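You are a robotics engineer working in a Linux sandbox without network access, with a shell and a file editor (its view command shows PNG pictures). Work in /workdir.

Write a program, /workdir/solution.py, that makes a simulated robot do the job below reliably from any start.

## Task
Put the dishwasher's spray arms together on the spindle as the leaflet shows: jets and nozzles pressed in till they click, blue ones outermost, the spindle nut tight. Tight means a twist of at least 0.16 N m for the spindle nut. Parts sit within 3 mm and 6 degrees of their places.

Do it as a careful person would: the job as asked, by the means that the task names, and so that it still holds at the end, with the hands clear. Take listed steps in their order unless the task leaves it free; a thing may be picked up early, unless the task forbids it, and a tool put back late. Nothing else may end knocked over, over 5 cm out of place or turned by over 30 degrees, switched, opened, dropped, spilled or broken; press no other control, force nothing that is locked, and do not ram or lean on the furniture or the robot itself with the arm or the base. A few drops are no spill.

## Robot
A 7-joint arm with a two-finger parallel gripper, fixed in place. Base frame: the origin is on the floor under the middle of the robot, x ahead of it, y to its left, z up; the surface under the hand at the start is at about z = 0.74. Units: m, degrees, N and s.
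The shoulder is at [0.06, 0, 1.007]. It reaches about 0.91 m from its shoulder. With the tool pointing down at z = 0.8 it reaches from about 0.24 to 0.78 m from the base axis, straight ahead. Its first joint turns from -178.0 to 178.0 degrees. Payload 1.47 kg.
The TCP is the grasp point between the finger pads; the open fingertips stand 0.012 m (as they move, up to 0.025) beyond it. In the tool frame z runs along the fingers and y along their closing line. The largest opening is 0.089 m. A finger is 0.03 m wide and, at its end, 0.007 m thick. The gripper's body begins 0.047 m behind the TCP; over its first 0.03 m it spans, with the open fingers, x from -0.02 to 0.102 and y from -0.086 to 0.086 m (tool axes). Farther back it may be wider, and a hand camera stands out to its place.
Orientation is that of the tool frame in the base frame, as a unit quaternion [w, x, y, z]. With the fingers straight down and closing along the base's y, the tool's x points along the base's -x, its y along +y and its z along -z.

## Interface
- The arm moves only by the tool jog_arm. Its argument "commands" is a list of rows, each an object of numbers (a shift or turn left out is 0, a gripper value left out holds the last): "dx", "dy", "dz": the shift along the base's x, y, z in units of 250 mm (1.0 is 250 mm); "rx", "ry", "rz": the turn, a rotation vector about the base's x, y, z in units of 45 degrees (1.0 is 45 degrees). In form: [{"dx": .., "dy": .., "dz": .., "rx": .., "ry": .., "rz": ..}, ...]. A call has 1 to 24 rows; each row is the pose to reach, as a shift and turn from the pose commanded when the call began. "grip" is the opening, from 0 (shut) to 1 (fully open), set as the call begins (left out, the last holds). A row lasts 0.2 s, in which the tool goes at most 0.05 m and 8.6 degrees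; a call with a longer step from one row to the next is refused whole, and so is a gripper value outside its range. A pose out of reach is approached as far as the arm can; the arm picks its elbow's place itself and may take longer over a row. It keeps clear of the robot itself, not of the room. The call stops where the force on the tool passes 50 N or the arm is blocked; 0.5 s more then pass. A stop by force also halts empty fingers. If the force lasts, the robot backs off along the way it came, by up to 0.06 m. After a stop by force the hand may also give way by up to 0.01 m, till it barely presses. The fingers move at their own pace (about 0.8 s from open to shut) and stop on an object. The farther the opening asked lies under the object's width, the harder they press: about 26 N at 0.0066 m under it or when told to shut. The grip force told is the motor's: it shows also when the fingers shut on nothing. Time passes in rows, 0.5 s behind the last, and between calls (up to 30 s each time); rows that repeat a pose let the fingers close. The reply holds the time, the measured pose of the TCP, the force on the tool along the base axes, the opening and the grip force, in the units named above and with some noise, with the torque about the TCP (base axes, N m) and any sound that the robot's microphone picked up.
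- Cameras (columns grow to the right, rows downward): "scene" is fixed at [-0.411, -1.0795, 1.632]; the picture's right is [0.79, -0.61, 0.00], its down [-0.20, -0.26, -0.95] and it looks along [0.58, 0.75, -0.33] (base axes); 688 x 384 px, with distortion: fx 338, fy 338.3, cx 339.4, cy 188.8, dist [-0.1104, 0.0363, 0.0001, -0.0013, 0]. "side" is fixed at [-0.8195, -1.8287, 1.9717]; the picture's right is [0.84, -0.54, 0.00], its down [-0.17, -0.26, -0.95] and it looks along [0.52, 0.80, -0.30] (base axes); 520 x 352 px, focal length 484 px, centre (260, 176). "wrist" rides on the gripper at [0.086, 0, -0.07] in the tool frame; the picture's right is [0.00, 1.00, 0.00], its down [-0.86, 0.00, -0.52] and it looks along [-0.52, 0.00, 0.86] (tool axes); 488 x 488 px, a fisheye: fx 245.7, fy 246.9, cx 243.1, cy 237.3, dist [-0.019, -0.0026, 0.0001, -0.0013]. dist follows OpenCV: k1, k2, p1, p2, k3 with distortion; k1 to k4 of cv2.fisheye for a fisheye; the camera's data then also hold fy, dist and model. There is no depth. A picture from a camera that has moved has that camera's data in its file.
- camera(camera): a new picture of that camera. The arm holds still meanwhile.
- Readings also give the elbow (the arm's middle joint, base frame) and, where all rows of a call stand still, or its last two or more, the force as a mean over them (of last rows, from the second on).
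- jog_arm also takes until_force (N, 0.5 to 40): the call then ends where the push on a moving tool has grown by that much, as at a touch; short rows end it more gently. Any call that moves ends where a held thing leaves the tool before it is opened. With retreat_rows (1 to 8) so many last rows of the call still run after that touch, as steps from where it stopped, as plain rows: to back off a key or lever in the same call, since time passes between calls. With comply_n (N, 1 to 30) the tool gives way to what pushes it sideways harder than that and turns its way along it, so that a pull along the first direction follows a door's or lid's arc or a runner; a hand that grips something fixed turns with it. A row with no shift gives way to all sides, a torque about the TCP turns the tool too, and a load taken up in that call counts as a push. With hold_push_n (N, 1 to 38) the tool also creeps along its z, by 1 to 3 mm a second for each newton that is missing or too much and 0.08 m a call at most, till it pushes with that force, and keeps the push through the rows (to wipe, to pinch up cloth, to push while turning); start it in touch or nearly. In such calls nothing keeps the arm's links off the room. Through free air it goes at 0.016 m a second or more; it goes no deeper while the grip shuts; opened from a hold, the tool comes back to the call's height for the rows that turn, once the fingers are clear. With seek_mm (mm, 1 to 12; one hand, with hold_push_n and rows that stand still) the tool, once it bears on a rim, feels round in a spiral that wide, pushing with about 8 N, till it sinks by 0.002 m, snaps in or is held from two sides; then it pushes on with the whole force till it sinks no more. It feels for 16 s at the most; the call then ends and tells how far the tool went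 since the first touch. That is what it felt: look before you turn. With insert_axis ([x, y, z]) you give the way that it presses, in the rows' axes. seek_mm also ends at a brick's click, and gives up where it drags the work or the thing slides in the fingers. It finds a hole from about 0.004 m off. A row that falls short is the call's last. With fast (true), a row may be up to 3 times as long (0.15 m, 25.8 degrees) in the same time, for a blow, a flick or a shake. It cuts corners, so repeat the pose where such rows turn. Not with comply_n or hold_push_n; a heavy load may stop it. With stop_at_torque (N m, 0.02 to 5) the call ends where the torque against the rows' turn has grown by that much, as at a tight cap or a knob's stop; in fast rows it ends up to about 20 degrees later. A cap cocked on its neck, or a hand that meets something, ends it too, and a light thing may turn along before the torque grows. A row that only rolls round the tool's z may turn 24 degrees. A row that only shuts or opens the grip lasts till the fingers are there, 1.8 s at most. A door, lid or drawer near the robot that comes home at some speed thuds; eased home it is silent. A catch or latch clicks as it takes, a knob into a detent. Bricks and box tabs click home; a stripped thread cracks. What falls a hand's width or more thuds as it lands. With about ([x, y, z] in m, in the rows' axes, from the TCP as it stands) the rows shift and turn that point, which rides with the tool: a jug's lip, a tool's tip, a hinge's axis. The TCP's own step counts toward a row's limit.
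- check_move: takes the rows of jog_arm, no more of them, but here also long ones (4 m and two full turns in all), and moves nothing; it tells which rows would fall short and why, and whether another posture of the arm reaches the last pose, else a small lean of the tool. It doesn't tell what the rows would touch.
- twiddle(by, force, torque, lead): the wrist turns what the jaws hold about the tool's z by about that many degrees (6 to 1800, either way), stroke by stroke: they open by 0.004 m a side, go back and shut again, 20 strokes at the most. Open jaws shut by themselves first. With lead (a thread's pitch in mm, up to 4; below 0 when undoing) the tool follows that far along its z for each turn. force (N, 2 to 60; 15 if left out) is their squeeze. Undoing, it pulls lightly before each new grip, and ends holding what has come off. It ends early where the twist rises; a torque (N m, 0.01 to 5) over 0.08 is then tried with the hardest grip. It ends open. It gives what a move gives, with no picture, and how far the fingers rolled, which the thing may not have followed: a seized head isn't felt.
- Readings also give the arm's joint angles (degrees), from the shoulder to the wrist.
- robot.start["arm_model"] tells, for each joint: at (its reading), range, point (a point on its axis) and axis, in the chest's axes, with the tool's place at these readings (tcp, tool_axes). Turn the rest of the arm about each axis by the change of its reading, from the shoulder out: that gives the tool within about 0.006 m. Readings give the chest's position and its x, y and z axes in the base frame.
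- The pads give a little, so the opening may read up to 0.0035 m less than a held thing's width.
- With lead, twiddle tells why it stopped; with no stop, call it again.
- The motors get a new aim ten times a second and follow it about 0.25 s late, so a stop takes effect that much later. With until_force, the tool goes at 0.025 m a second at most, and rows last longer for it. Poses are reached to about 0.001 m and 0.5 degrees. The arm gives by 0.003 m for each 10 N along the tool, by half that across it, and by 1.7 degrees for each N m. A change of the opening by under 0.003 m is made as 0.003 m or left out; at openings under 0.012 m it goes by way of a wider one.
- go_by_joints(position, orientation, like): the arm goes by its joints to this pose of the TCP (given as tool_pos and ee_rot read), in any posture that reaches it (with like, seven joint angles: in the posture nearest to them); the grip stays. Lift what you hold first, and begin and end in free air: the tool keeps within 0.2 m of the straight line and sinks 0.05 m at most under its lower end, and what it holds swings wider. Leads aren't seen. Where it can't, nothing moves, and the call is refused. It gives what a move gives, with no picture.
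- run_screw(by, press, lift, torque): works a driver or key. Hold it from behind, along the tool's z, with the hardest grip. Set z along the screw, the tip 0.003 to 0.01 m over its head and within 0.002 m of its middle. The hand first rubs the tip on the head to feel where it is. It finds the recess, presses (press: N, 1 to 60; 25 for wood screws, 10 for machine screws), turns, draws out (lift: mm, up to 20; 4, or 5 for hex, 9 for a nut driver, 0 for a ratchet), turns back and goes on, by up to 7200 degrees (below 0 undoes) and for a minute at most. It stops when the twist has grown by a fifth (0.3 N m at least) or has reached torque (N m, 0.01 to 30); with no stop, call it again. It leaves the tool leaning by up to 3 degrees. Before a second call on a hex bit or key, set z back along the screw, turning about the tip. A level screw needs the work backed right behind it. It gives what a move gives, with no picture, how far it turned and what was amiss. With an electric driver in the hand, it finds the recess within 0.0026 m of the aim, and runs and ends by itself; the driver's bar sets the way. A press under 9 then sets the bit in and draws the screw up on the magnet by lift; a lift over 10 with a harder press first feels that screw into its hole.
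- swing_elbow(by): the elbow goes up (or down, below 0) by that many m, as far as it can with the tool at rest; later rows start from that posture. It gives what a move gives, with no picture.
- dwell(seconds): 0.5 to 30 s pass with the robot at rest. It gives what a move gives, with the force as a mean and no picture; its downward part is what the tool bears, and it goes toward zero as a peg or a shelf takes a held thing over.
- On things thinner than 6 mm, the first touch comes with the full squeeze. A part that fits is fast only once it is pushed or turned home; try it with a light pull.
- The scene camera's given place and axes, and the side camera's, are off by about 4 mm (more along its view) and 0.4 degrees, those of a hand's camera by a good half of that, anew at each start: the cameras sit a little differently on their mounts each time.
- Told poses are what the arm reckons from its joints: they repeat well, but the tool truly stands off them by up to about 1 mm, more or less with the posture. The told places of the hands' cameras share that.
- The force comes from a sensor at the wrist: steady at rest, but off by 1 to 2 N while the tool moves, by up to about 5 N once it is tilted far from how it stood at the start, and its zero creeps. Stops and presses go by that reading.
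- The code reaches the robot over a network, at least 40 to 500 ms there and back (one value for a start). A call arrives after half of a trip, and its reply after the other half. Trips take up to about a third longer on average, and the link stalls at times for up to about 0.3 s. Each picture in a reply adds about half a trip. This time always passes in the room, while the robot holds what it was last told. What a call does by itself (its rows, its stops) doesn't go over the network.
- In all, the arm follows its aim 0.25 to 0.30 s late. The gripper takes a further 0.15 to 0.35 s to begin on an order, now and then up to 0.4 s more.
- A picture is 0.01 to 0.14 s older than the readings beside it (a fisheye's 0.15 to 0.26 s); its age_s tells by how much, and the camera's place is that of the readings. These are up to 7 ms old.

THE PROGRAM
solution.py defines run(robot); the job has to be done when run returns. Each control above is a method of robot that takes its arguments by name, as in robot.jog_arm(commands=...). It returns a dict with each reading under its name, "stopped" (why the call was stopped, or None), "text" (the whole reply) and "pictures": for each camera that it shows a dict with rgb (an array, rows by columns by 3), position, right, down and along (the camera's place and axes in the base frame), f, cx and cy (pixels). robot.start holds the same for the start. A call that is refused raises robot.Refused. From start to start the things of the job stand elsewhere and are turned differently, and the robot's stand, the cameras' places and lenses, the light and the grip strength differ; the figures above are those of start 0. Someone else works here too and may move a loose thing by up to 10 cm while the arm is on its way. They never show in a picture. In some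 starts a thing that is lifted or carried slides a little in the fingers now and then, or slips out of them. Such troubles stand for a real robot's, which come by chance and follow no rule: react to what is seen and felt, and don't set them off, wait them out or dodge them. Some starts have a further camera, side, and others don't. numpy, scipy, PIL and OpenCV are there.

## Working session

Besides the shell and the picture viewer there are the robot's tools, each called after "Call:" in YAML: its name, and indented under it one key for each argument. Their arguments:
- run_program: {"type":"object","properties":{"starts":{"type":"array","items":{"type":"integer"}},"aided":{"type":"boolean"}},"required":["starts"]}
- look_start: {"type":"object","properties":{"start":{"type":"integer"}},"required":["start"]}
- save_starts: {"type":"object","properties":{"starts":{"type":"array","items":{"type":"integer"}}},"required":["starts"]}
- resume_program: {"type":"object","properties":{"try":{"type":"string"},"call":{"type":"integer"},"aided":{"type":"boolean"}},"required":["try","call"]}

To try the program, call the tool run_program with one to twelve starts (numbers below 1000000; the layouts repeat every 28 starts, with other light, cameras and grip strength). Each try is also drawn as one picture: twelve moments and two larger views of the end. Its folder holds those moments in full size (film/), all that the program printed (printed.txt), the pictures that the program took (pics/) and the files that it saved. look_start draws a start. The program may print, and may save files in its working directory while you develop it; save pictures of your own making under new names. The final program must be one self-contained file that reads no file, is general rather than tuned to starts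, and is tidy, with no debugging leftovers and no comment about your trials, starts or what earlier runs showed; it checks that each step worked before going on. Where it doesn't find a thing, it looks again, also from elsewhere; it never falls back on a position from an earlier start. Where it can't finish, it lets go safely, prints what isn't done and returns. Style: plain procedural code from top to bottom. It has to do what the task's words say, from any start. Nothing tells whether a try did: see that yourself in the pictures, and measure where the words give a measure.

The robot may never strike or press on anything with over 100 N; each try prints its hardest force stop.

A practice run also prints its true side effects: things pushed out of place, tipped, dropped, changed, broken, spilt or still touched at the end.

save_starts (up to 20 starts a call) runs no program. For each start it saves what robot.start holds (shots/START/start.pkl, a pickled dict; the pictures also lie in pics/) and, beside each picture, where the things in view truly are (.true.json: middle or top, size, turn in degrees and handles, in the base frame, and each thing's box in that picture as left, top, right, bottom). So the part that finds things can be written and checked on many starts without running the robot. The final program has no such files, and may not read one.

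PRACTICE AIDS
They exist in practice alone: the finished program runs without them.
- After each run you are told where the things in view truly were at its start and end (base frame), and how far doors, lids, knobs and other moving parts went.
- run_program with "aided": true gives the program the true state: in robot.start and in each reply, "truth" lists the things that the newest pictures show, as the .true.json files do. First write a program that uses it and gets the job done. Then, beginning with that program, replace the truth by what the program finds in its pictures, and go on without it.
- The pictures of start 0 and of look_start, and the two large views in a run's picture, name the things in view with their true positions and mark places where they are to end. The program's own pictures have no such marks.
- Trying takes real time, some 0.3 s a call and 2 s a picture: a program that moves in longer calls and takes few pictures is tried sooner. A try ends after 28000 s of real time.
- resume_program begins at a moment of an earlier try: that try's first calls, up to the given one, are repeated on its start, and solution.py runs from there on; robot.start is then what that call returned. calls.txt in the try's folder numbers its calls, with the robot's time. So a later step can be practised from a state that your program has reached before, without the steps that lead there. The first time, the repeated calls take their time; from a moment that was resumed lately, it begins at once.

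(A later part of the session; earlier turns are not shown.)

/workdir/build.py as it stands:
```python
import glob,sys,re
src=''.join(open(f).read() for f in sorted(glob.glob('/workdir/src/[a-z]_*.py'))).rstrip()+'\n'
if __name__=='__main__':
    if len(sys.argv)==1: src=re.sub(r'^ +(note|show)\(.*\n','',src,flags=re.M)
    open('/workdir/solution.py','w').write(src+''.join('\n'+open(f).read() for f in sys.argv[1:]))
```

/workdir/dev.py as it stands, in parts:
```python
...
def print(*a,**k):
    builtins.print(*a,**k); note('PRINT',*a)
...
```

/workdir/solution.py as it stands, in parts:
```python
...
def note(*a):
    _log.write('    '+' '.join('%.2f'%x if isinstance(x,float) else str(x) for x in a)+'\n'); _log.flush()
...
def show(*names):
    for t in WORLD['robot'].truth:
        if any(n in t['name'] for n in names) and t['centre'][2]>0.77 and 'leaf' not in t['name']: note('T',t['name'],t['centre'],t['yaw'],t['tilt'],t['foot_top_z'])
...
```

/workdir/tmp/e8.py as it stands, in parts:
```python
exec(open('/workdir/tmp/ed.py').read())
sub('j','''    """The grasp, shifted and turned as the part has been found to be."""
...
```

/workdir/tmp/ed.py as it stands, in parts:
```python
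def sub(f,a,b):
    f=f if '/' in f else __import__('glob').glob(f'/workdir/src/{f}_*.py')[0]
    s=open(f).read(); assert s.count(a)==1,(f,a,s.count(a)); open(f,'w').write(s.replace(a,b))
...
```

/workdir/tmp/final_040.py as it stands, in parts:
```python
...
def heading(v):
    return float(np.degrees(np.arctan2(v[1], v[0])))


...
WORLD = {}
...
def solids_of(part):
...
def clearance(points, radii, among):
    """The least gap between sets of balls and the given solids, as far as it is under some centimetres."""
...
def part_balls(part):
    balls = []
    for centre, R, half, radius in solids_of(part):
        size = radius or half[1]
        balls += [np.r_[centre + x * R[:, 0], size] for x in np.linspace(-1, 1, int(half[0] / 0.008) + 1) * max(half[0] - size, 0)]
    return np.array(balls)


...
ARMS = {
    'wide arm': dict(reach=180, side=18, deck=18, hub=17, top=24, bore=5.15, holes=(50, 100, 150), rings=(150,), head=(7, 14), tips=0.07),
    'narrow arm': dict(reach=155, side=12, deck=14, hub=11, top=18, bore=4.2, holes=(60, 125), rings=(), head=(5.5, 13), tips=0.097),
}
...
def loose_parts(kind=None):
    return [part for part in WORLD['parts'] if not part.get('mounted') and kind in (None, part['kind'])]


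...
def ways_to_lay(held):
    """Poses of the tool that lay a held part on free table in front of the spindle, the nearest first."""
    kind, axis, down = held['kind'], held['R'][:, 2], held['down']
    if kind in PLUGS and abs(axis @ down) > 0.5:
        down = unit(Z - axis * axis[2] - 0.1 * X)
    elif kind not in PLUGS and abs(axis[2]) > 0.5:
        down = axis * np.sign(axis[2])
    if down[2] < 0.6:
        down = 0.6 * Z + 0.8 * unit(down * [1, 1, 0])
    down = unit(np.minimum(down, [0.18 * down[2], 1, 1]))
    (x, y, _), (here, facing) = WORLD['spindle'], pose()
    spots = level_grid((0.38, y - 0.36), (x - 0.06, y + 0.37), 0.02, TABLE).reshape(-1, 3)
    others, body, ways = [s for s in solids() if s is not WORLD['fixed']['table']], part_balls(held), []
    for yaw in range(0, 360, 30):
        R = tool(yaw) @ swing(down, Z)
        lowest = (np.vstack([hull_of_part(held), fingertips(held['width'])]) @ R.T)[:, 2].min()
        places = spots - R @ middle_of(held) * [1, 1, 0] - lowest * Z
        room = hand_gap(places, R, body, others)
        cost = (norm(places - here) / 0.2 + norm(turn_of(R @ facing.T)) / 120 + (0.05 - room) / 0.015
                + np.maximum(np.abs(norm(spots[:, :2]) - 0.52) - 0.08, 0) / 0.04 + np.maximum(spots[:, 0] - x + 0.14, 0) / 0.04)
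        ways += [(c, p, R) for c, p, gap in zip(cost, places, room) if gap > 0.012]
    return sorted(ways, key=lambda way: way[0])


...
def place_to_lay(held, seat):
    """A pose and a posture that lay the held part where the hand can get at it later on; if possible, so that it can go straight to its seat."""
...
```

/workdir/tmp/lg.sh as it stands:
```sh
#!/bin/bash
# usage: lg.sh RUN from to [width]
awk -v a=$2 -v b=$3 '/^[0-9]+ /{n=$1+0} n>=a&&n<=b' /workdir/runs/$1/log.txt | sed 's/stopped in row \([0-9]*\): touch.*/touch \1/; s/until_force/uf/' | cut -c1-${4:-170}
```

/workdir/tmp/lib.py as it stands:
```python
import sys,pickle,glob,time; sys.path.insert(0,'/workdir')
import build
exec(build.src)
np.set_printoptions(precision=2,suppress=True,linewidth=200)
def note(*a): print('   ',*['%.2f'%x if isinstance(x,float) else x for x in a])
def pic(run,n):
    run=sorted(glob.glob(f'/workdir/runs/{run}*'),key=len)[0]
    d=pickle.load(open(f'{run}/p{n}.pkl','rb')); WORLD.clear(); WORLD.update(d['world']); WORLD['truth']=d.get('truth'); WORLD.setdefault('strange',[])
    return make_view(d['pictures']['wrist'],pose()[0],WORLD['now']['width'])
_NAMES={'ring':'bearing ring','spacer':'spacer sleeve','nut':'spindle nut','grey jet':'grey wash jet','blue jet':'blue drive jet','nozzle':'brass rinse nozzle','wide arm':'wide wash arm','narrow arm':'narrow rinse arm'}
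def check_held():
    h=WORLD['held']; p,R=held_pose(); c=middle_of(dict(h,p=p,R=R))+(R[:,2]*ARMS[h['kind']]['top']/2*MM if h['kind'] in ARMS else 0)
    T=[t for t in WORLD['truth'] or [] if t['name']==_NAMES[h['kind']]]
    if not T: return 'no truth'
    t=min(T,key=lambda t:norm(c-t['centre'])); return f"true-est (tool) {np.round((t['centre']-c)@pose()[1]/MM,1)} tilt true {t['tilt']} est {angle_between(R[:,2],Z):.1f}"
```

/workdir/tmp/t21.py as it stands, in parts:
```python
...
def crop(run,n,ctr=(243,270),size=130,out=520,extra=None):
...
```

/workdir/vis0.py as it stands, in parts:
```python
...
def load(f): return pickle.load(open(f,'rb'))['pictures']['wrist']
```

```bash
cd /workdir && n=$(grep -n "put in the way" runs/041_start1035/log.txt | head -1 | cut -d: -f1); sed -n "$((n-16)),$((n+4))p" runs/041_start1035/log.txt | cut -c1-230; echo ......; n=$(grep -n "put in the way" runs/041_start1035/log.txt | tail -1 | cut -d: -f1); sed -n "$((n-16)),$((n+4))p" runs/041_start1035/log.txt | cut -c1-230
```

```text
87 212s grip<take<move_aside  [ 499.5 -284.9  805.9] e[-0.1  0.5 -0.1] F[0.3, -0.1, -0.5] w29.6  
88 214s line<travel<take  [ 499.7 -284.6  860.1] e[0.2 0.3 0.1] F[-0.2, 0.4, -0.5] w29.6  
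89 217s by_joints<travel<take  [ 669.3 -120.6  825.7] e[-0.1  0.1 -0.3] F[-0.1, 0.4, -0.2] w29.6   q[-4. 38. -9. 88.  6. 55. 75.]
90 PIC look<take<move_aside cpu 48
91 220s line<take<move_aside  [ 670.2 -121.7  800.8] e[ 0.1 -0.4 -0.2] F[0.3, -0.2, -0.1] w29.6  
92 222s line<take<move_aside {'until_force': 5} [ 669.9 -121.1  766.1] e[-0.2  0.2  0.1] F[0.3, 0.4, -0.3] w29.6  
93 PIC look<take<move_aside cpu 48
    beside 0.90 [-0.12 -0.53  1.45] 0.87
94 225s grip<take<move_aside  [ 670.  -121.2  766.4] e[-0.1  0.1  0.4] F[0.2, 0.4, -0.2] w14.9  
95 228s line<take<move_aside {'until_force': 15} [ 670.  -121.4  825.9] e[-0.1 -0.1 -0.1] F[0.2, 0.4, -0.4] w14.9  
96 232s by_joints<travel<lay_down  [439.9  61.3 899.9] e[-0.1  0.2 -0.1] F[0.0, 0.1, -0.3] w14.9   q[  8. -11.   1. 140.   0.  50.  99.]
97 234s line<travel<lay_down  [439.7  61.4 800.1] e[-0.3  0.3  0.1] F[0.3, 0.3, -0.3] w14.9  
98 PIC look<lay_down<move_aside cpu 49
    held nozzle [0.72 0.72 0.56 0.35 0.37 0.55 0.34 0.39 0.68 0.33 0.33 0.27 0.66 0.78 0.62 0.41 0.4  0.38 0.33 0.36] [-0.1  -0.05 -0.09] [ 0.   -0.06  0.27] at [ 7.15 -0.05 17.35] [-100.     -0.47    0.18]
    no truth
99 237s line<lay_down<move_aside {'until_force': 5} [440.3  61.5 784. ] e[ 0.3  0.4 21. ] F[-0.5, 0.3, 0.4] w14.9 stopped in row 7: touch; the commanded pose now lies on the row's line, as far along as the tool got 
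    PRINT wide arm: something has been put in the way
100 239s free_hand<run<run {'seconds': 1} [440.4  61.5 784. ] e F[-0.5, 0.3, 0.0] w14.9  
101 241s line<free_hand<run  [439.7  61.4 813.9] e[-0.7 -0.1 -0.1] F[-0.1, -0.1, -0.6] w14.9  
102 243s by_joints<travel<lay_down  [420.   20.9 800.6] e[ 0.1 -0.1  0.6] F[0.2, 0.3, -0.5] w14.9   q[  5.  -2.  -2. 151.   0.  31.  93.]
103 PIC look<lay_down<free_hand cpu 50
......
94 225s grip<take<move_aside  [ 670.  -121.2  766.4] e[-0.1  0.1  0.4] F[0.2, 0.4, -0.2] w14.9  
95 228s line<take<move_aside {'until_force': 15} [ 670.  -121.4  825.9] e[-0.1 -0.1 -0.1] F[0.2, 0.4, -0.4] w14.9  
96 232s by_joints<travel<lay_down  [439.9  61.3 899.9] e[-0.1  0.2 -0.1] F[0.0, 0.1, -0.3] w14.9   q[  8. -11.   1. 140.   0.  50.  99.]
97 234s line<travel<lay_down  [439.7  61.4 800.1] e[-0.3  0.3  0.1] F[0.3, 0.3, -0.3] w14.9  
98 PIC look<lay_down<move_aside cpu 49
    held nozzle [0.72 0.72 0.56 0.35 0.37 0.55 0.34 0.39 0.68 0.33 0.33 0.27 0.66 0.78 0.62 0.41 0.4  0.38 0.33 0.36] [-0.1  -0.05 -0.09] [ 0.   -0.06  0.27] at [ 7.15 -0.05 17.35] [-100.     -0.47    0.18]
    no truth
99 237s line<lay_down<move_aside {'until_force': 5} [440.3  61.5 784. ] e[ 0.3  0.4 21. ] F[-0.5, 0.3, 0.4] w14.9 stopped in row 7: touch; the commanded pose now lies on the row's line, as far along as the tool got 
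    PRINT wide arm: something has been put in the way
100 239s free_hand<run<run {'seconds': 1} [440.4  61.5 784. ] e F[-0.5, 0.3, 0.0] w14.9  
101 241s line<free_hand<run  [439.7  61.4 813.9] e[-0.7 -0.1 -0.1] F[-0.1, -0.1, -0.6] w14.9  
102 243s by_joints<travel<lay_down  [420.   20.9 800.6] e[ 0.1 -0.1  0.6] F[0.2, 0.3, -0.5] w14.9   q[  5.  -2.  -2. 151.   0.  31.  93.]
103 PIC look<lay_down<free_hand cpu 50
    held nozzle [0.71 0.71 0.52 0.3  0.52 0.54 0.29 0.51 0.71 0.44 0.28 0.29 0.53 0.7  0.64 0.45 0.37 0.35 0.41 0.31] [-0.02 -0.06 -0.01] [ 0.   -0.05  0.41] at [ 7.13 -0.1  17.33] [-99.99  -1.2    0.08]
    no truth
104 247s line<lay_down<free_hand {'until_force': 5} [420.2  21.3 784. ] e[ 0.3  0.3 21. ] F[0.0, 0.2, -0.4] w14.9 stopped in row 6: touch; the commanded pose now lies on the row's line, as far along as the tool got 
    PRINT wide arm: something has been put in the way
105 249s free_hand<run<run {'seconds': 1} [420.2  21.3 784.2] e F[0.2, 0.0, -0.4] w14.9  
106 251s line<free_hand<run  [420.2  21.3 813.9] e[ 0.   0.  -0.3] F[0.0, -0.2, -0.4] w14.9  
107 254s by_joints<travel<lay_down  [399.5 161.2 799.5] e[-0.4  0.2 -0.5] F[0.2, 0.1, -0.6] w14.9   q[-31.   1.  56. 148.  -2.  31. 117.]
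108 PIC look<lay_down<free_hand cpu 51
```

```bash
cd /workdir && python3 - <<'EOF'
import pickle,numpy as np
from PIL import Image, ImageDraw
W=Image.new('RGB',(488*3,420))
for i,n in enumerate((98,103,108)):
    d=pickle.load(open(f'runs/041_start1035/p{n}.pkl','rb'))
    im=Image.fromarray(d['pictures']['wrist']['rgb']).crop((0,0,488,420)); ImageDraw.Draw(im).text((5,5),str(n),fill='yellow'); W.paste(im,(i*488,0))
W.save('tmp/m1035.png')
EOF
bash tmp/lg.sh 041_start1035 108 132 200 | grep -v "^ *held\|no truth" | head -60
```

```text
108 PIC look<lay_down<free_hand cpu 51
109 258s line<lay_down<free_hand {'uf': 5} [400.2 161.3 765.9] e[0.3 0.3 2.9] F[-0.2, 0.2, 0.7] w14.9 touch 11
110 260s grip<let_go<lay_down  [400.2 161.2 765.9] e[ 0.  -0.1  0. ] F[0.1, 0.2, 0.0] w26.4  
111 262s line<lay_down<free_hand  [400.3 161.1 805.9] e[ 0.1 -0.1 -0. ] F[-0.2, 0.1, -0.4] w26.4  
112 264s grip<scan<take_stock  [400.3 161.1 805.8] e[ 0.1 -0.1 -0.1] F[-0.2, 0.3, -0.5] w88.8  
113 267s by_joints<travel<scan  [633.4 -20.5 894.8] e[-0.1 -0.7 -0.7] F[0.2, -0.1, 0.0] w88.8   q[-32.  20.  29. 109.   4.  44.  39.]
114 270s by_joints<travel<scan  [ 666.5 -364.5  910.3] e[-0.2  0.1 -0.4] F[0.4, 0.3, -0.5] w88.8   q[-36.  42.   5.  71.   6.  55. -36.]
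115 PIC look<scan<take_stock cpu 52
116 272s line<scan<take_stock  [ 666.8 -194.3  910.9] e[0.1 0.3 0.2] F[-0.4, 0.3, 0.1] w88.8  
117 PIC look<scan<take_stock cpu 52
118 276s line<scan<take_stock  [666.8  25.6 910.4] e[ 0.1  0.2 -0.3] F[-0.1, 0.5, -0.2] w88.8  
119 PIC look<scan<take_stock cpu 52
120 279s line<scan<take_stock  [666.7 215.8 910.7] e[-0.   0.4  0. ] F[0.1, 0.2, -0.5] w88.8  
121 PIC look<scan<take_stock cpu 52
122 282s line<scan<take_stock  [666.3 395.4 910.4] e[-0.4  0.  -0.3] F[0.1, 0.5, 0.2] w88.8  
123 PIC look<scan<take_stock cpu 52
124 285s line<scan<take_stock  [383.4 395.2 890.6] e[ 0.2 -0.2 -0.2] F[0.2, -0.2, -0.3] w88.8  
125 PIC look<scan<take_stock cpu 52
126 288s line<scan<take_stock  [382.7 215.8 890.2] e[-0.5  0.4 -0.6] F[0.1, 0.1, -0.2] w88.8  
127 PIC look<scan<take_stock cpu 52
128 291s line<scan<take_stock  [382.6  25.3 890.8] e[-0.6 -0.1  0. ] F[-0.1, 0.1, -0.4] w88.8  
129 PIC look<scan<take_stock cpu 52
130 294s line<scan<take_stock  [ 383.3 -195.1  890.2] e[ 0.1 -0.5 -0.6] F[0.4, 0.4, -0.3] w88.8  
131 PIC look<scan<take_stock cpu 52
132 297s line<scan<take_stock  [ 383.2 -364.7  890.3] e[-0.  -0.1 -0.5] F[0.2, 0.7, 0.0] w88.8  
```

View /workdir/tmp/m1035.png

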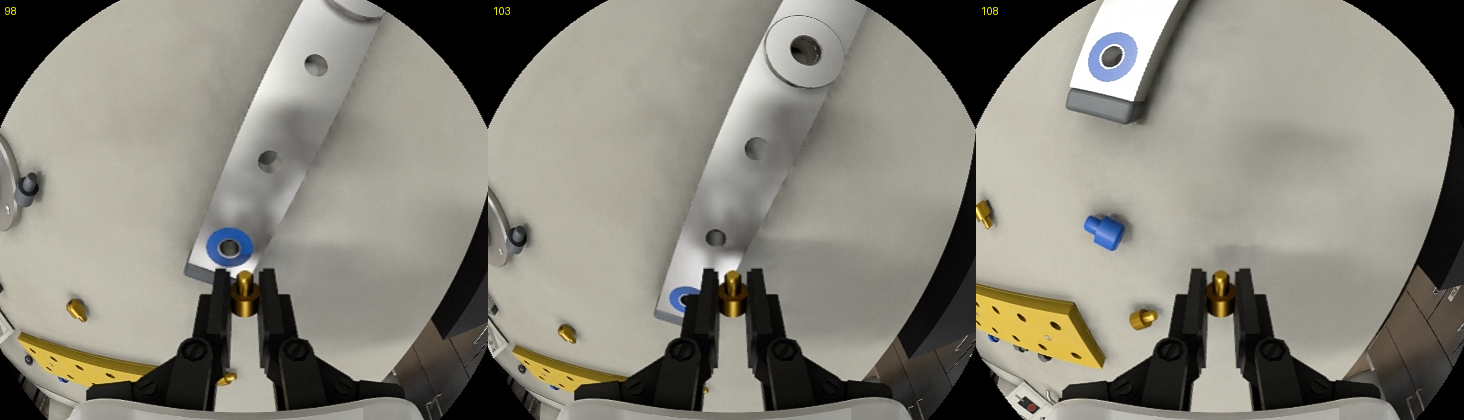

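```bash
cd /workdir && cat tmp/ed.py && python3 - <<'EOF'
exec(open('tmp/ed.py').read())
sub('j','''    """Poses of the tool that lay a held part on free table in front of the spindle, the nearest first."""
''','''    """Poses of the tool that lay a held part on free table in front of the spindle, the nearest first.

    Once something has been in the way, a loose arm may have been moved; then places well away from these come first.
    """
''')
sub('j','''part_balls(held), []
    for yaw in range(0, 360, 30):''','''part_balls(held), []
    doubtful = [solid for part in loose_parts() if part['kind'] in ARMS and WORLD['taken'] for solid in solids_of(part)]
    doubt = (0.05 - clearance(spots[:, None], 0.08, doubtful)) / 0.015
    for yaw in range(0, 360, 30):''')
sub('j','''+ (0.05 - room) / 0.015
''','''+ (0.05 - room) / 0.015 + doubt
''')
EOF
cat > tmp/t90.py <<'EOF'
exec(open('/workdir/tmp/lib.py').read())
for n in (98,103):
    pic('041_start1035',n)
    print('taken',WORLD['taken'],[ (p['kind'],p['p'].round(3),round(heading(p['R'][:,0]))) for p in loose_parts() if p['kind'] in ARMS])
    t=time.time(); p,R,q=place_to_lay(WORLD['held'],None); print(n,p.round(3),round(time.time()-t,1),'s')
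EOF
python3 tmp/t90.py; diff <(cat tmp/final_040.py) <(python3 -c "
import build,re
print(re.sub(r'^ +(note|show)\(.*\n','',build.src,flags=re.M),end='')")
```

```text
def sub(f,a,b):
    f=f if '/' in f else __import__('glob').glob(f'/workdir/src/{f}_*.py')[0]
    s=open(f).read(); assert s.count(a)==1,(f,a,s.count(a)); open(f,'w').write(s.replace(a,b))
def between(f,a,b,new):
    f=__import__('glob').glob(f'/workdir/src/{f}_*.py')[0]
    s=open(f).read(); i=s.index(a); j=s.index(b,i); open(f,'w').write(s[:i]+new+s[j:])
taken [] [('wide arm', array([ 0.45, -0.12,  0.74]), 67), ('narrow arm', array([ 0.75, -0.03,  0.74]), 90)]
98 [0.44 0.06 0.77] 0.8 s
taken [array([0.44, 0.06, 0.75])] [('wide arm', array([ 0.45, -0.12,  0.74]), 67), ('narrow arm', array([ 0.75, -0.03,  0.74]), 90)]
103 [0.4  0.16 0.77] 0.6 s
1308c1308,1311
<     """Poses of the tool that lay a held part on free table in front of the spindle, the nearest first."""
---
>     """Poses of the tool that lay a held part on free table in front of the spindle, the nearest first.
> 
>     Once something has been in the way, a loose arm may have been moved; then places well away from these come first.
>     """
1319a1323,1324
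>     doubtful = [solid for part in loose_parts() if part['kind'] in ARMS and WORLD['taken'] for solid in solids_of(part)]
>     doubt = (0.05 - clearance(spots[:, None], 0.08, doubtful)) / 0.015
1325c1330
<         cost = (norm(places - here) / 0.2 + norm(turn_of(R @ facing.T)) / 120 + (0.05 - room) / 0.015
---
>         cost = (norm(places - here) / 0.2 + norm(turn_of(R @ facing.T)) / 120 + (0.05 - room) / 0.015 + doubt
```

```bash
cd /workdir && python3 build.py && python3 -m py_compile solution.py && python3 tmp/unused.py && grep -c "note(\|show(\|pickle\|truth\|open(" solution.py; cp solution.py tmp/final_042.py; md5sum solution.py
```

```text
longest 150
0
225529a6c125a941ef853a6ce73b3457  solution.py
```

Call:
run_program:
  starts: [300003,300006,300009,300012,300015,300018,300021,300024,300027,300030,300033,300036]

```text
start 300003: the program ran to its end; ended at 1078 s after 444 calls; force stops 0; side effects: none; picture: runs/042_start300003/film.png
truly, at the start (base frame, m): bearing ring middle [0.643, -0.282, 0.745], turned 67.0 degrees; wide wash arm middle [0.535, -0.005, 0.752], turned -90.0 degrees; spacer sleeve middle [0.693, -0.126, 0.752], turned 47.0 degrees; narrow rinse arm middle [0.747, -0.018, 0.749], turned -88.0 degrees; blue drive jet middle [0.65, 0.235, 0.758], turned -127.0 degrees; grey wash jet middle [0.806, 0.326, 0.749], turned -113.0 degrees; grey wash jet middle [0.455, 0.005, 0.749], turned -51.0 degrees; grey wash jet middle [0.585, 0.144, 0.749], turned -165.0 degrees; grey wash jet middle [0.476, 0.222, 0.749], turned 153.0 degrees; blue drive jet middle [0.678, 0.165, 0.749], turned 91.0 degrees; brass rinse nozzle middle [0.436, 0.353, 0.747], turned 109.0 degrees; brass rinse nozzle middle [0.614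, 0.091, 0.747], turned -84.0 degrees; brass rinse nozzle middle [0.518, 0.33, 0.747], turned -163.0 degrees; brass rinse nozzle middle [0.659, 0.103, 0.747], turned 153.0 degrees; spindle nut middle [0.364, -0.163, 0.749], turned -113.0 degrees; red knob middle [0.55, 0.485, 0.754], turned -90.0 degrees
truly, at the end (base frame, m): bearing ring middle [0.65, -0.006, 0.78], turned 112.0 degrees; wide wash arm middle [0.65, -0.005, 0.797], turned -90.0 degrees; spacer sleeve middle [0.65, -0.005, 0.821], turned 61.0 degrees; narrow rinse arm middle [0.65, -0.004, 0.842], turned -120.0 degrees; blue drive jet middle [0.65, 0.145, 0.805], turned -144.0 degrees; grey wash jet middle [0.65, -0.105, 0.805], turned -176.0 degrees; grey wash jet middle [0.65, -0.055, 0.805], turned 161.0 degrees; grey wash jet middle [0.65, 0.095, 0.805], turned 156.0 degrees; grey wash jet middle [0.65, 0.045, 0.805], turned -162.0 degrees; blue drive jet middle [0.65, -0.155, 0.805], turned -128.0 degrees; brass rinse nozzle middle [0.68, 0.047, 0.849], turned 137.0 degrees; brass rinse nozzle middle [0.62, -0.057, 0.849], turned 99.0 degrees; brass rinse nozzle middle [0.588, -0.113, 0.849], turned -101.0 degrees; brass rinse nozzle middle [0.713, 0.104, 0.849], turned 146.0 degrees; spindle nut middle [0.65, -0.005, 0.861], turned -82.0 degrees

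start 300006: the program ran to its end; ended at 1031 s after 478 calls; force stops 0; side effects: none; picture: runs/042_start300006/film.png
truly, at the start (base frame, m): bearing ring middle [0.718, -0.197, 0.745], turned -137.0 degrees; wide wash arm middle [0.461, -0.262, 0.752], turned -97.0 degrees; spacer sleeve middle [0.628, -0.255, 0.752], turned -60.0 degrees; narrow rinse arm middle [0.81, -0.105, 0.749], turned -90.0 degrees; blue drive jet middle [0.611, 0.299, 0.749], turned 14.0 degrees; grey wash jet middle [0.794, 0.246, 0.749], turned 104.0 degrees; grey wash jet middle [0.603, -0.012, 0.749], turned -14.0 degrees; grey wash jet middle [0.663, 0.061, 0.749], turned 43.0 degrees; grey wash jet middle [0.564, 0.154, 0.749], turned 76.0 degrees; blue drive jet middle [0.511, 0.035, 0.749], turned -175.0 degrees; brass rinse nozzle middle [0.564, 0.018, 0.747], turned -161.0 degrees; brass rinse nozzle middle [0.673, -0.009, 0.747], turned 57.0 degrees; brass rinse nozzle middle [0.524, 0.196, 0.747], turned -154.0 degrees; brass rinse nozzle middle [0.77, 0.045, 0.747], turned -3.0 degrees; spindle nut middle [0.625, -0.36, 0.749], turned -1.0 degrees; red knob middle [0.6, 0.385, 0.754], turned -90.0 degrees
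truly, at the end (base frame, m): bearing ring middle [0.701, -0.105, 0.78], turned -99.0 degrees; wide wash arm middle [0.7, -0.105, 0.797], turned -90.0 degrees; spacer sleeve middle [0.7, -0.105, 0.821], turned -129.0 degrees; narrow rinse arm middle [0.7, -0.105, 0.842], turned -119.0 degrees; blue drive jet middle [0.701, -0.255, 0.805], turned -154.0 degrees; grey wash jet middle [0.699, -0.005, 0.805], turned -177.0 degrees; grey wash jet middle [0.699, -0.055, 0.805], turned -144.0 degrees; grey wash jet middle [0.701, -0.205, 0.805], turned -157.0 degrees; blue drive jet middle [0.699, 0.045, 0.805], turned -162.0 degrees; brass rinse nozzle middle [0.761, 0.004, 0.849], turned 101.0 degrees; brass rinse nozzle middle [0.639, -0.214, 0.849], turned -78.0 degrees; brass rinse nozzle middle [0.671, -0.157, 0.849], turned 124.0 degrees; brass rinse nozzle middle [0.73, -0.053, 0.849], turned 135.0 degrees; spindle nut middle [0.7, -0.105, 0.861], turned 26.0 degrees
grey jet: the hand does not get down to the grey jet

start 300009: the program ran to its end; ended at 1209 s after 492 calls; force stops 0; side effects: none; picture: runs/042_start300009/film.png
truly, at the start (base frame, m): bearing ring middle [0.547, -0.215, 0.745], turned -31.0 degrees; wide wash arm middle [0.438, -0.027, 0.752], turned 179.0 degrees; spacer sleeve middle [0.459, -0.101, 0.752], turned -118.0 degrees; narrow rinse arm middle [0.723, -0.112, 0.749], turned 65.0 degrees; blue drive jet middle [0.592, -0.088, 0.749], turned 104.0 degrees; grey wash jet middle [0.788, 0.123, 0.749], turned 112.0 degrees; grey wash jet middle [0.608, 0.267, 0.749], turned -22.0 degrees; grey wash jet middle [0.651, 0.281, 0.749], turned 108.0 degrees; grey wash jet middle [0.52, 0.041, 0.749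], turned -69.0 degrees; blue drive jet middle [0.527, -0.157, 0.749], turned 25.0 degrees; brass rinse nozzle middle [0.592, 0.068, 0.747], turned -84.0 degrees; brass rinse nozzle middle [0.585, 0.233, 0.747], turned -1.0 degrees; spindle nut middle [0.571, -0.391, 0.749], turned -153.0 degrees
truly, at the end (base frame, m): bearing ring middle [0.651, -0.105, 0.78], turned 5.0 degrees; wide wash arm middle [0.65, -0.105, 0.797], turned 90.0 degrees; spacer sleeve middle [0.65, -0.105, 0.821], turned -95.0 degrees; narrow rinse arm middle [0.65, -0.105, 0.842], turned 61.0 degrees; blue drive jet middle [0.65, -0.255, 0.805], turned -154.0 degrees; grey wash jet middle [0.65, -0.005, 0.805], turned 164.0 degrees; grey wash jet middle [0.65, -0.205, 0.805], turned 176.0 degrees; grey wash jet middle [0.65, -0.055, 0.805], turned 146.0 degrees; blue drive jet middle [0.649, 0.045, 0.805], turned -161.0 degrees; brass rinse nozzle middle [0.679, -0.052, 0.849], turned 146.0 degrees; brass rinse nozzle middle [0.621, -0.157, 0.849], turned 134.0 degrees; brass rinse nozzle middle [0.589, -0.214, 0.849], turned -73.0 degrees; brass rinse nozzle middle [0.711, 0.005, 0.849], turned -41.0 degrees; spindle nut middle [0.65, -0.105, 0.861], turned -164.0 degrees
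spacer: the held thing left the tool; the commanded pose is now the measured one

start 300012: the program ran to its end; ended at 1179 s after 538 calls; force stops 0; side effects: none; picture: runs/042_start300012/film.png
truly, at the start (base frame, m): bearing ring middle [0.683, -0.37, 0.745], turned -170.0 degrees; wide wash arm middle [0.443, -0.178, 0.752], turned 57.0 degrees; spacer sleeve middle [0.651, -0.27, 0.752], turned -109.0 degrees; narrow rinse arm middle [0.75, -0.014, 0.749], turned -81.0 degrees; blue drive jet middle [0.396, 0.084, 0.749], turned 138.0 degrees; grey wash jet middle [0.603, 0.119, 0.749], turned 82.0 degrees; grey wash jet middle [0.451, 0.214, 0.749], turned -51.0 degrees; grey wash jet middle [0.681, 0.151, 0.749], turned -104.0 degrees; grey wash jet middle [0.542, 0.049, 0.749], turned 95.0 degrees; blue drive jet middle [0.709, 0.39, 0.749], turned -69.0 degrees; brass rinse nozzle middle [0.588, 0.052, 0.747], turned 179.0 degrees; brass rinse nozzle middle [0.516, 0.25, 0.747], turned 161.0 degrees; brass rinse nozzle middle [0.526, 0.111, 0.747], turned 162.0 degrees; brass rinse nozzle middle [0.761, 0.376, 0.747], turned 70.0 degrees; spindle nut middle [0.637, -0.089, 0.749], turned 137.0 degrees
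truly, at the end (base frame, m): bearing ring middle [0.651, -0.005, 0.78], turned -123.0 degrees; wide wash arm middle [0.65, -0.005, 0.797], turned 91.0 degrees; spacer sleeve middle [0.65, -0.005, 0.821], turned -79.0 degrees; narrow rinse arm middle [0.65, -0.006, 0.842], turned -119.0 degrees; blue drive jet middle [0.648, 0.145, 0.805], turned 180.0 degrees; grey wash jet middle [0.651, -0.105, 0.805], turned 176.0 degrees; grey wash jet middle [0.65, 0.045, 0.805], turned 170.0 degrees; grey wash jet middle [0.649, 0.095, 0.805], turned -169.0 degrees; grey wash jet middle [0.651, -0.055, 0.805], turned -167.0 degrees; blue drive jet middle [0.652, -0.155, 0.805], turned -150.0 degrees; brass rinse nozzle middle [0.711, 0.103, 0.849], turned 141.0 degrees; brass rinse nozzle middle [0.62, -0.058, 0.849], turned 139.0 degrees; brass rinse nozzle middle [0.679, 0.047, 0.849], turned 141.0 degrees; brass rinse nozzle middle [0.588, -0.115, 0.849], turned -125.0 degrees; spindle nut middle [0.65, -0.005, 0.861], turned 153.0 degrees
ring: the ring is no longer where it was

start 300015: the program ran to its end; ended at 1095 s after 503 calls; force stops 0; side effects: none; picture: runs/042_start300015/film.png
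truly, at the start (base frame, m): bearing ring middle [0.646, -0.311, 0.745], turned -175.0 degrees; wide wash arm middle [0.433, 0.105, 0.752], turned 3.0 degrees; spacer sleeve middle [0.607, -0.251, 0.752], turned 14.0 degrees; narrow rinse arm middle [0.745, -0.106, 0.749], turned 103.0 degrees; blue drive jet middle [0.593, 0.345, 0.749], turned 175.0 degrees; grey wash jet middle [0.593, -0.115, 0.749], turned 91.0 degrees; grey wash jet middle [0.69, 0.297, 0.749], turned 7.0 degrees; grey wash jet middle [0.432, 0.164, 0.749], turned 67.0 degrees; grey wash jet middle [0.542, 0.306, 0.749], turned -111.0 degrees; blue drive jet middle [0.754, 0.124, 0.749], turned 62.0 degrees; brass rinse nozzle middle [0.709, 0.355, 0.747], turned -69.0 degrees; brass rinse nozzle middle [0.453, 0.212, 0.747], turned -168.0 degrees; brass rinse nozzle middle [0.594, 0.028, 0.747], turned -118.0 degrees; spindle nut middle [0.634, -0.373, 0.749], turned -138.0 degrees
truly, at the end (base frame, m): bearing ring middle [0.65, -0.055, 0.78], turned -132.0 degrees; wide wash arm middle [0.65, -0.055, 0.797], turned -90.0 degrees; spacer sleeve middle [0.65, -0.055, 0.821], turned 38.0 degrees; narrow rinse arm middle [0.65, -0.055, 0.842], turned 60.0 degrees; blue drive jet middle [0.65, 0.095, 0.805], turned 173.0 degrees; grey wash jet middle [0.651, -0.155, 0.805], turned -164.0 degrees; grey wash jet middle [0.65, -0.005, 0.805], turned -166.0 degrees; grey wash jet middle [0.65, 0.045, 0.805], turned 170.0 degrees; blue drive jet middle [0.651, -0.205, 0.805], turned 178.0 degrees; brass rinse nozzle middle [0.866, 0.184, 0.747], turned 67.0 degrees; brass rinse nozzle middle [0.62, -0.107, 0.851], turned 134.0 degrees; brass rinse nozzle middle [0.68, -0.003, 0.847],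 turned 147.0 degrees; brass rinse nozzle middle [0.713, 0.054, 0.844], turned 75.0 degrees; spindle nut middle [0.634, -0.373, 0.749], turned -138.0 degrees
nozzle: the hand cannot get at the nozzle
nozzle: the hand cannot get at the nozzle
nozzle: the hand cannot get at the nozzle
nozzle: the hand cannot get at the nozzle
nozzle: the hand cannot get at the nozzle
nozzle: the hand cannot get at the nozzle
nozzle: the hand cannot get at the nozzle
nozzle: the hand cannot get at the nozzle
not done: nozzle, nut

start 300018: the program ran to its end; ended at 1214 s after 527 calls; force stops 0; side effects: none; picture: runs/042_start300018/film.png
truly, at the start (base frame, m): bearing ring middle [0.553, -0.237, 0.745], turned 21.0 degrees; wide wash arm middle [0.449, -0.273, 0.752], turned 99.0 degrees; spacer sleeve middle [0.618, -0.354, 0.752], turned -9.0 degrees; narrow rinse arm middle [0.79, -0.056, 0.749], turned -90.0 degrees; blue drive jet middle [0.429, -0.009, 0.749], turned 9.0 degrees; grey wash jet middle [0.628, -0.29, 0.749], turned -52.0 degrees; grey wash jet middle [0.342, -0.01, 0.749], turned 0.0 degrees; grey wash jet middle [0.62, 0.208, 0.749], turned -81.0 degrees; brass rinse nozzle middle [0.544, -0.119, 0.747], turned 158.0 degrees; brass rinse nozzle middle [0.596, -0.017, 0.748], turned -5.0 degrees; brass rinse nozzle middle [0.534, -0.185, 0.747], turned 166.0 degrees; spindle nut middle [0.608, -0.593, 0.749], turned 106.0 degrees
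truly, at the end (base frame, m): bearing ring middle [0.65, -0.205, 0.78], turned 30.0 degrees; wide wash arm middle [0.65, -0.205, 0.797], turned 90.0 degrees; spacer sleeve middle [0.65, -0.205, 0.821], turned 58.0 degrees; narrow rinse arm middle [0.65, -0.205, 0.842], turned -118.0 degrees; blue drive jet middle [0.649, -0.055, 0.805], turned -169.0 degrees; grey wash jet middle [0.65, -0.155, 0.805], turned -37.0 degrees; grey wash jet middle [0.649, -0.105, 0.805], turned 74.0 degrees; grey wash jet middle [0.651, -0.305, 0.805], turned -160.0 degrees; blue drive jet middle [0.651, -0.355, 0.805], turned 180.0 degrees; brass rinse nozzle middle [0.622, -0.257, 0.849], turned 145.0 degrees; brass rinse nozzle middle [0.679, -0.152, 0.849], turned -175.0 degrees; brass rinse nozzle middle [0.591, -0.315, 0.849], turned 6.0 degrees; brass rinse nozzle middle [0.71, -0.094, 0.849], turned 131.0 degrees; spindle nut middle [0.65, -0.205, 0.861], turned 121.0 degrees; red knob middle [0.55, 0.285, 0.754], turned -90.0 degrees
grey jet: the grey jet is no longer where it was

start 300021: the program ran to its end; ended at 1781 s after 789 calls; force stops 0; side effects: none; picture: runs/042_start300021/film.png
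truly, at the start (base frame, m): bearing ring middle [0.615, -0.239, 0.745], turned 102.0 degrees; wide wash arm middle [0.554, -0.107, 0.752], turned -90.0 degrees; spacer sleeve middle [0.451, -0.312, 0.752], turned 120.0 degrees; narrow rinse arm middle [0.744, -0.064, 0.749], turned -91.0 degrees; blue drive jet middle [0.702, 0.237, 0.749], turned 64.0 degrees; grey wash jet middle [0.423, -0.158, 0.749], turned 38.0 degrees; grey wash jet middle [0.444, 0.153, 0.749], turned 21.0 degrees; grey wash jet middle [0.719, -0.115, 0.749], turned -14.0 degrees; grey wash jet middle [0.634, -0.027, 0.749], turned -162.0 degrees; blue drive jet middle [0.474, -0.127, 0.749], turned -88.0 degrees; brass rinse nozzle middle [0.7, 0.288, 0.747], turned 13.0 degrees; brass rinse nozzle middle [0.503, 0.078, 0.747], turned -175.0 degrees; brass rinse nozzle middle [0.632, 0.032, 0.747], turned 59.0 degrees; brass rinse nozzle middle [0.426, 0.074, 0.747], turned -83.0 degrees; spindle nut middle [0.727, -0.35, 0.749], turned 41.0 degrees
truly, at the end (base frame, m): bearing ring middle [0.65, -0.105, 0.78], turned 178.0 degrees; wide wash arm middle [0.65, -0.105, 0.797], turned 179.0 degrees; spacer sleeve middle [0.65, -0.105, 0.821], turned 60.0 degrees; narrow rinse arm middle [0.65, -0.105, 0.842], turned 146.0 degrees; blue drive jet middle [0.5, -0.101, 0.805], turned 144.0 degrees; grey wash jet middle [0.55, -0.102, 0.805], turned 100.0 degrees; grey wash jet middle [0.6, -0.104, 0.805], turned 92.0 degrees; grey wash jet middle [0.75, -0.107, 0.805], turned -111.0 degrees; grey wash jet middle [0.7, -0.106, 0.805], turned 86.0 degrees; blue drive jet middle [0.799, -0.108, 0.805], turned 96.0 degrees; brass rinse nozzle middle [0.546, -0.034, 0.849], turned 157.0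 degrees; brass rinse nozzle middle [0.699, -0.139, 0.849], turned 51.0 degrees; brass rinse nozzle middle [0.6, -0.071, 0.849], turned 32.0 degrees; brass rinse nozzle middle [0.753, -0.176, 0.849], turned 12.0 degrees; spindle nut middle [0.65, -0.105, 0.86], turned -121.0 degrees
blue jet: the blue jet cannot be brought to its place in this grasp
nut: stopped in row 3: the held thing left the tool; the commanded pose is now the measured one
nut: the nut has come off the spindle
nut: no nut is to be seen
nut: no nut is to be seen
nut: no nut is to be seen
nut: no nut is to be seen
nut: no nut is to be seen
nut: no nut is to be seen
not done: nut

start 300024: the program ran to its end; ended at 1101 s after 515 calls; force stops 0; side effects: none; picture: runs/042_start300024/film.png
truly, at the start (base frame, m): bearing ring middle [0.795, -0.243, 0.745], turned -60.0 degrees; wide wash arm middle [0.517, -0.001, 0.752], turned 0.0 degrees; spacer sleeve middle [0.71, 0.095, 0.752], turned -91.0 degrees; narrow rinse arm middle [0.764, 0.04, 0.749], turned 85.0 degrees; blue drive jet middle [0.505, 0.178, 0.749], turned 15.0 degrees; grey wash jet middle [0.626, 0.437, 0.749], turned 61.0 degrees; grey wash jet middle [0.523, 0.122, 0.749], turned 96.0 degrees; grey wash jet middle [0.568, 0.068, 0.749], turned 171.0 degrees; grey wash jet middle [0.583, 0.197, 0.749], turned -8.0 degrees; blue drive jet middle [0.699, 0.201, 0.749], turned -12.0 degrees; brass rinse nozzle middle [0.487, 0.237, 0.747], turned -84.0 degrees; brass rinse nozzle middle [0.685, 0.049, 0.747], turned -92.0 degrees; brass rinse nozzle middle [0.648, 0.22, 0.747], turned 61.0 degrees; brass rinse nozzle middle [0.571, 0.135, 0.747], turned 99.0 degrees; spindle nut middle [0.615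, -0.125, 0.749], turned 105.0 degrees
truly, at the end (base frame, m): bearing ring middle [0.65, 0.095, 0.78], turned -7.0 degrees; wide wash arm middle [0.65, 0.095, 0.797], turned -90.0 degrees; spacer sleeve middle [0.65, 0.095, 0.821], turned -100.0 degrees; narrow rinse arm middle [0.65, 0.096, 0.842], turned 60.0 degrees; blue drive jet middle [0.651, 0.245, 0.805], turned 171.0 degrees; grey wash jet middle [0.65, -0.005, 0.805], turned -179.0 degrees; grey wash jet middle [0.65, 0.145, 0.805], turned 166.0 degrees; grey wash jet middle [0.65, 0.195, 0.805], turned 144.0 degrees; grey wash jet middle [0.65, 0.045, 0.805], turned 170.0 degrees; blue drive jet middle [0.649, -0.055, 0.805], turned -110.0 degrees; brass rinse nozzle middle [0.62, 0.043, 0.849], turned 123.0 degrees; brass rinse nozzle middle [0.68, 0.148, 0.849], turned 125.0 degrees; brass rinse nozzle middle [0.712, 0.204, 0.849], turned 140.0 degrees; brass rinse nozzle middle [0.588, -0.013, 0.849], turned -61.0 degrees; spindle nut middle [0.65, 0.095, 0.861], turned 135.0 degrees
narrow arm: stopped in row 1: the held thing left the tool; the commanded pose is now the measured one

start 300027: the program ran to its end; ended at 1182 s after 466 calls; force stops 0; side effects: none; picture: runs/042_start300027/film.png
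truly, at the start (base frame, m): bearing ring middle [0.705, -0.278, 0.745], turned 98.0 degrees; wide wash arm middle [0.603, -0.186, 0.752], turned -92.0 degrees; spacer sleeve middle [0.562, -0.409, 0.752], turned -74.0 degrees; narrow rinse arm middle [0.81, -0.155, 0.749], turned -90.0 degrees; blue drive jet middle [0.516, 0.212, 0.749], turned 160.0 degrees; grey wash jet middle [0.695, 0.193, 0.749], turned -45.0 degrees; blue drive jet middle [0.693, -0.224, 0.749], turned -36.0 degrees; brass rinse nozzle middle [0.702, 0.238, 0.747], turned 139.0 degrees; brass rinse nozzle middle [0.535, 0.088, 0.747], turned 40.0 degrees; brass rinse nozzle middle [0.517, -0.084, 0.747], turned -120.0 degrees; spindle nut middle [0.48, -0.176, 0.749], turned 86.0 degrees
truly, at the end (base frame, m): bearing ring middle [0.7, -0.155, 0.78], turned 135.0 degrees; wide wash arm middle [0.7, -0.155, 0.797], turned -90.0 degrees; spacer sleeve middle [0.701, -0.155, 0.821], turned -42.0 degrees; narrow rinse arm middle [0.7, -0.155, 0.842], turned -120.0 degrees; blue drive jet middle [0.699, -0.005, 0.805], turned 178.0 degrees; grey wash jet middle [0.699, -0.055, 0.805], turned -156.0 degrees; grey wash jet middle [0.7, -0.105, 0.805], turned -142.0 degrees; grey wash jet middle [0.701, -0.255, 0.805], turned -127.0 degrees; blue drive jet middle [0.701, -0.305, 0.805], turned -151.0 degrees; brass rinse nozzle middle [0.638, -0.263, 0.849], turned -128.0 degrees; brass rinse nozzle middle [0.762, -0.046, 0.849], turned 131.0 degrees; brass rinse nozzle middle [0.671, -0.207, 0.849], turned 135.0 degrees; brass rinse nozzle middle [0.73, -0.102, 0.849], turned 159.0 degrees; spindle nut middle [0.7, -0.155, 0.861], turned 93.0 degrees
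wide arm: stopped in row 2: the held thing left the tool; the commanded pose is now the measured one

start 300030: the program ran to its end; ended at 1114 s after 519 calls; force stops 0; side effects: none; picture: runs/042_start300030/film.png
truly, at the start (base frame, m): bearing ring middle [0.664, -0.273, 0.745], turned 11.0 degrees; wide wash arm middle [0.532, -0.011, 0.752], turned -89.0 degrees; spacer sleeve middle [0.81, -0.323, 0.752], turned -163.0 degrees; narrow rinse arm middle [0.702, -0.064, 0.749], turned 57.0 degrees; blue drive jet middle [0.582, 0.199, 0.749], turned 173.0 degrees; grey wash jet middle [0.623, 0.368, 0.749], turned -123.0 degrees; grey wash jet middle [0.745, 0.121, 0.749], turned -72.0 degrees; grey wash jet middle [0.631, 0.114, 0.749], turned -132.0 degrees; grey wash jet middle [0.478, 0.294, 0.749], turned 108.0 degrees; blue drive jet middle [0.469, -0.03, 0.749], turned -90.0 degrees; brass rinse nozzle middle [0.541, 0.398, 0.747], turned 28.0 degrees; brass rinse nozzle middle [0.42, 0.08, 0.747], turned -169.0 degrees; brass rinse nozzle middle [0.425, 0.18, 0.747], turned 101.0 degrees; spindle nut middle [0.58, -0.294, 0.749], turned 73.0 degrees
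truly, at the end (base frame, m): wide wash arm middle [0.65, -0.005, 0.797], turned -90.0 degrees; spacer sleeve middle [0.65, -0.005, 0.821], turned 180.0 degrees; narrow rinse arm middle [0.65, -0.005, 0.842], turned 60.0 degrees; blue drive jet middle [0.65, -0.155, 0.805], turned -72.0 degrees; grey wash jet middle [0.65, 0.095, 0.805], turned 172.0 degrees; grey wash jet middle [0.65, -0.105, 0.805], turned 156.0 degrees; grey wash jet middle [0.65, -0.055, 0.805], turned 146.0 degrees; grey wash jet middle [0.65, 0.045, 0.805], turned -161.0 degrees; blue drive jet middle [0.65, 0.145, 0.805], turned -175.0 degrees; brass rinse nozzle middle [0.68, 0.048, 0.849], turned 128.0 degrees; brass rinse nozzle middle [0.589, -0.113, 0.849], turned 111.0 degrees; brass rinse nozzle middle [0.712, 0.104, 0.849], turned 129.0 degrees; brass rinse nozzle middle [0.621, -0.057, 0.849], turned 132.0 degrees; spindle nut middle [0.65, -0.005, 0.861], turned 104.0 degrees
wide arm: the nozzle is no longer where it was
nozzle: stopped in row 2: the held thing left the tool; the commanded pose is now the measured one

start 300033: the program ran to its end; ended at 1155 s after 488 calls; force stops 0; side effects: none; picture: runs/042_start300033/film.png
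truly, at the start (base frame, m): bearing ring middle [0.495, -0.356, 0.745], turned 117.0 degrees; wide wash arm middle [0.557, -0.124, 0.752], turned -95.0 degrees; spacer sleeve middle [0.645, -0.217, 0.752], turned 161.0 degrees; narrow rinse arm middle [0.776, -0.099, 0.749], turned -87.0 degrees; blue drive jet middle [0.626, -0.055, 0.749], turned -12.0 degrees; grey wash jet middle [0.557, 0.104, 0.749], turned 148.0 degrees; grey wash jet middle [0.43, -0.122, 0.749], turned -88.0 degrees; grey wash jet middle [0.448, -0.002, 0.749], turned -86.0 degrees; grey wash jet middle [0.468, 0.147, 0.749], turned -38.0 degrees; blue drive jet middle [0.628, 0.235, 0.749], turned -92.0 degrees; brass rinse nozzle middle [0.471, 0.258, 0.747], turned -149.0 degrees; brass rinse nozzle middle [0.75, 0.277, 0.747], turned 61.0 degrees; brass rinse nozzle middle [0.694, 0.012, 0.747], turned -108.0 degrees; brass rinse nozzle middle [0.807, 0.221, 0.747], turned -112.0 degrees; spindle nut middle [0.688, -0.312, 0.749], turned 69.0 degrees
truly, at the end (base frame, m): bearing ring middle [0.651, -0.105, 0.78], turned 154.0 degrees; wide wash arm middle [0.65, -0.105, 0.797], turned -89.0 degrees; spacer sleeve middle [0.65, -0.105, 0.821], turned -99.0 degrees; narrow rinse arm middle [0.65, -0.105, 0.842], turned -119.0 degrees; blue drive jet middle [0.648, 0.045, 0.805], turned -133.0 degrees; grey wash jet middle [0.652, -0.205, 0.805], turned -168.0 degrees; grey wash jet middle [0.649, -0.005, 0.805], turned 166.0 degrees; grey wash jet middle [0.651, -0.155, 0.805], turned -164.0 degrees; grey wash jet middle [0.649, -0.055, 0.805], turned 177.0 degrees; blue drive jet middle [0.652, -0.255, 0.805], turned 174.0 degrees; brass rinse nozzle middle [0.621, -0.157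, 0.849], turned 122.0 degrees; brass rinse nozzle middle [0.711, 0.005, 0.849], turned 106.0 degrees; brass rinse nozzle middle [0.679, -0.052, 0.849], turned -168.0 degrees; brass rinse nozzle middle [0.589, -0.214, 0.849], turned -85.0 degrees; spindle nut middle [0.65, -0.105, 0.861], turned 62.0 degrees
wide arm: the spacer is no longer where it was

start 300036: the program ran to its end; ended at 1429 s after 549 calls; force stops 0; side effects: none; picture: runs/042_start300036/film.png
truly, at the start (base frame, m): bearing ring middle [0.594, -0.335, 0.745], turned 99.0 degrees; wide wash arm middle [0.468, -0.149, 0.752], turned 136.0 degrees; spacer sleeve middle [0.688, -0.052, 0.752], turned -92.0 degrees; narrow rinse arm middle [0.74, -0.123, 0.749], turned -93.0 degrees; blue drive jet middle [0.758, 0.101, 0.749], turned 5.0 degrees; grey wash jet middle [0.619, 0.024, 0.749], turned -15.0 degrees; grey wash jet middle [0.642, -0.031, 0.749], turned 11.0 degrees; grey wash jet middle [0.571, 0.219, 0.749], turned -15.0 degrees; blue drive jet middle [0.421, 0.166, 0.749], turned 3.0 degrees; brass rinse nozzle middle [0.634, 0.289, 0.747], turned 131.0 degrees; brass rinse nozzle middle [0.683, 0.294, 0.747], turned 144.0 degrees; spindle nut middle [0.674, -0.261, 0.749], turned -4.0 degrees
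truly, at the end (base frame, m): bearing ring middle [0.651, -0.105, 0.78], turned 138.0 degrees; wide wash arm middle [0.65, -0.105, 0.797], turned 90.0 degrees; spacer sleeve middle [0.65, -0.105, 0.821], turned -111.0 degrees; narrow rinse arm middle [0.65, -0.105, 0.842], turned -120.0 degrees; blue drive jet middle [0.649, 0.045, 0.805], turned 71.0 degrees; grey wash jet middle [0.65, -0.055, 0.805], turned -143.0 degrees; grey wash jet middle [0.651, -0.205, 0.805], turned 175.0 degrees; grey wash jet middle [0.649, -0.005, 0.805], turned -164.0 degrees; blue drive jet middle [0.651, -0.255, 0.805], turned -127.0 degrees; brass rinse nozzle middle [0.588, -0.213, 0.849], turned -142.0 degrees; brass rinse nozzle middle [0.68, -0.052, 0.849], turned 130.0 degrees; brass rinse nozzle middle [0.62, -0.156, 0.849], turned 112.0 degrees; brass rinse nozzle middle [0.713, 0.004, 0.849], turned 102.0 degrees; spindle nut middle [0.65, -0.105, 0.861], turned 20.0 degrees
wide arm: the held thing left the tool; the commanded pose is now the measured one
```

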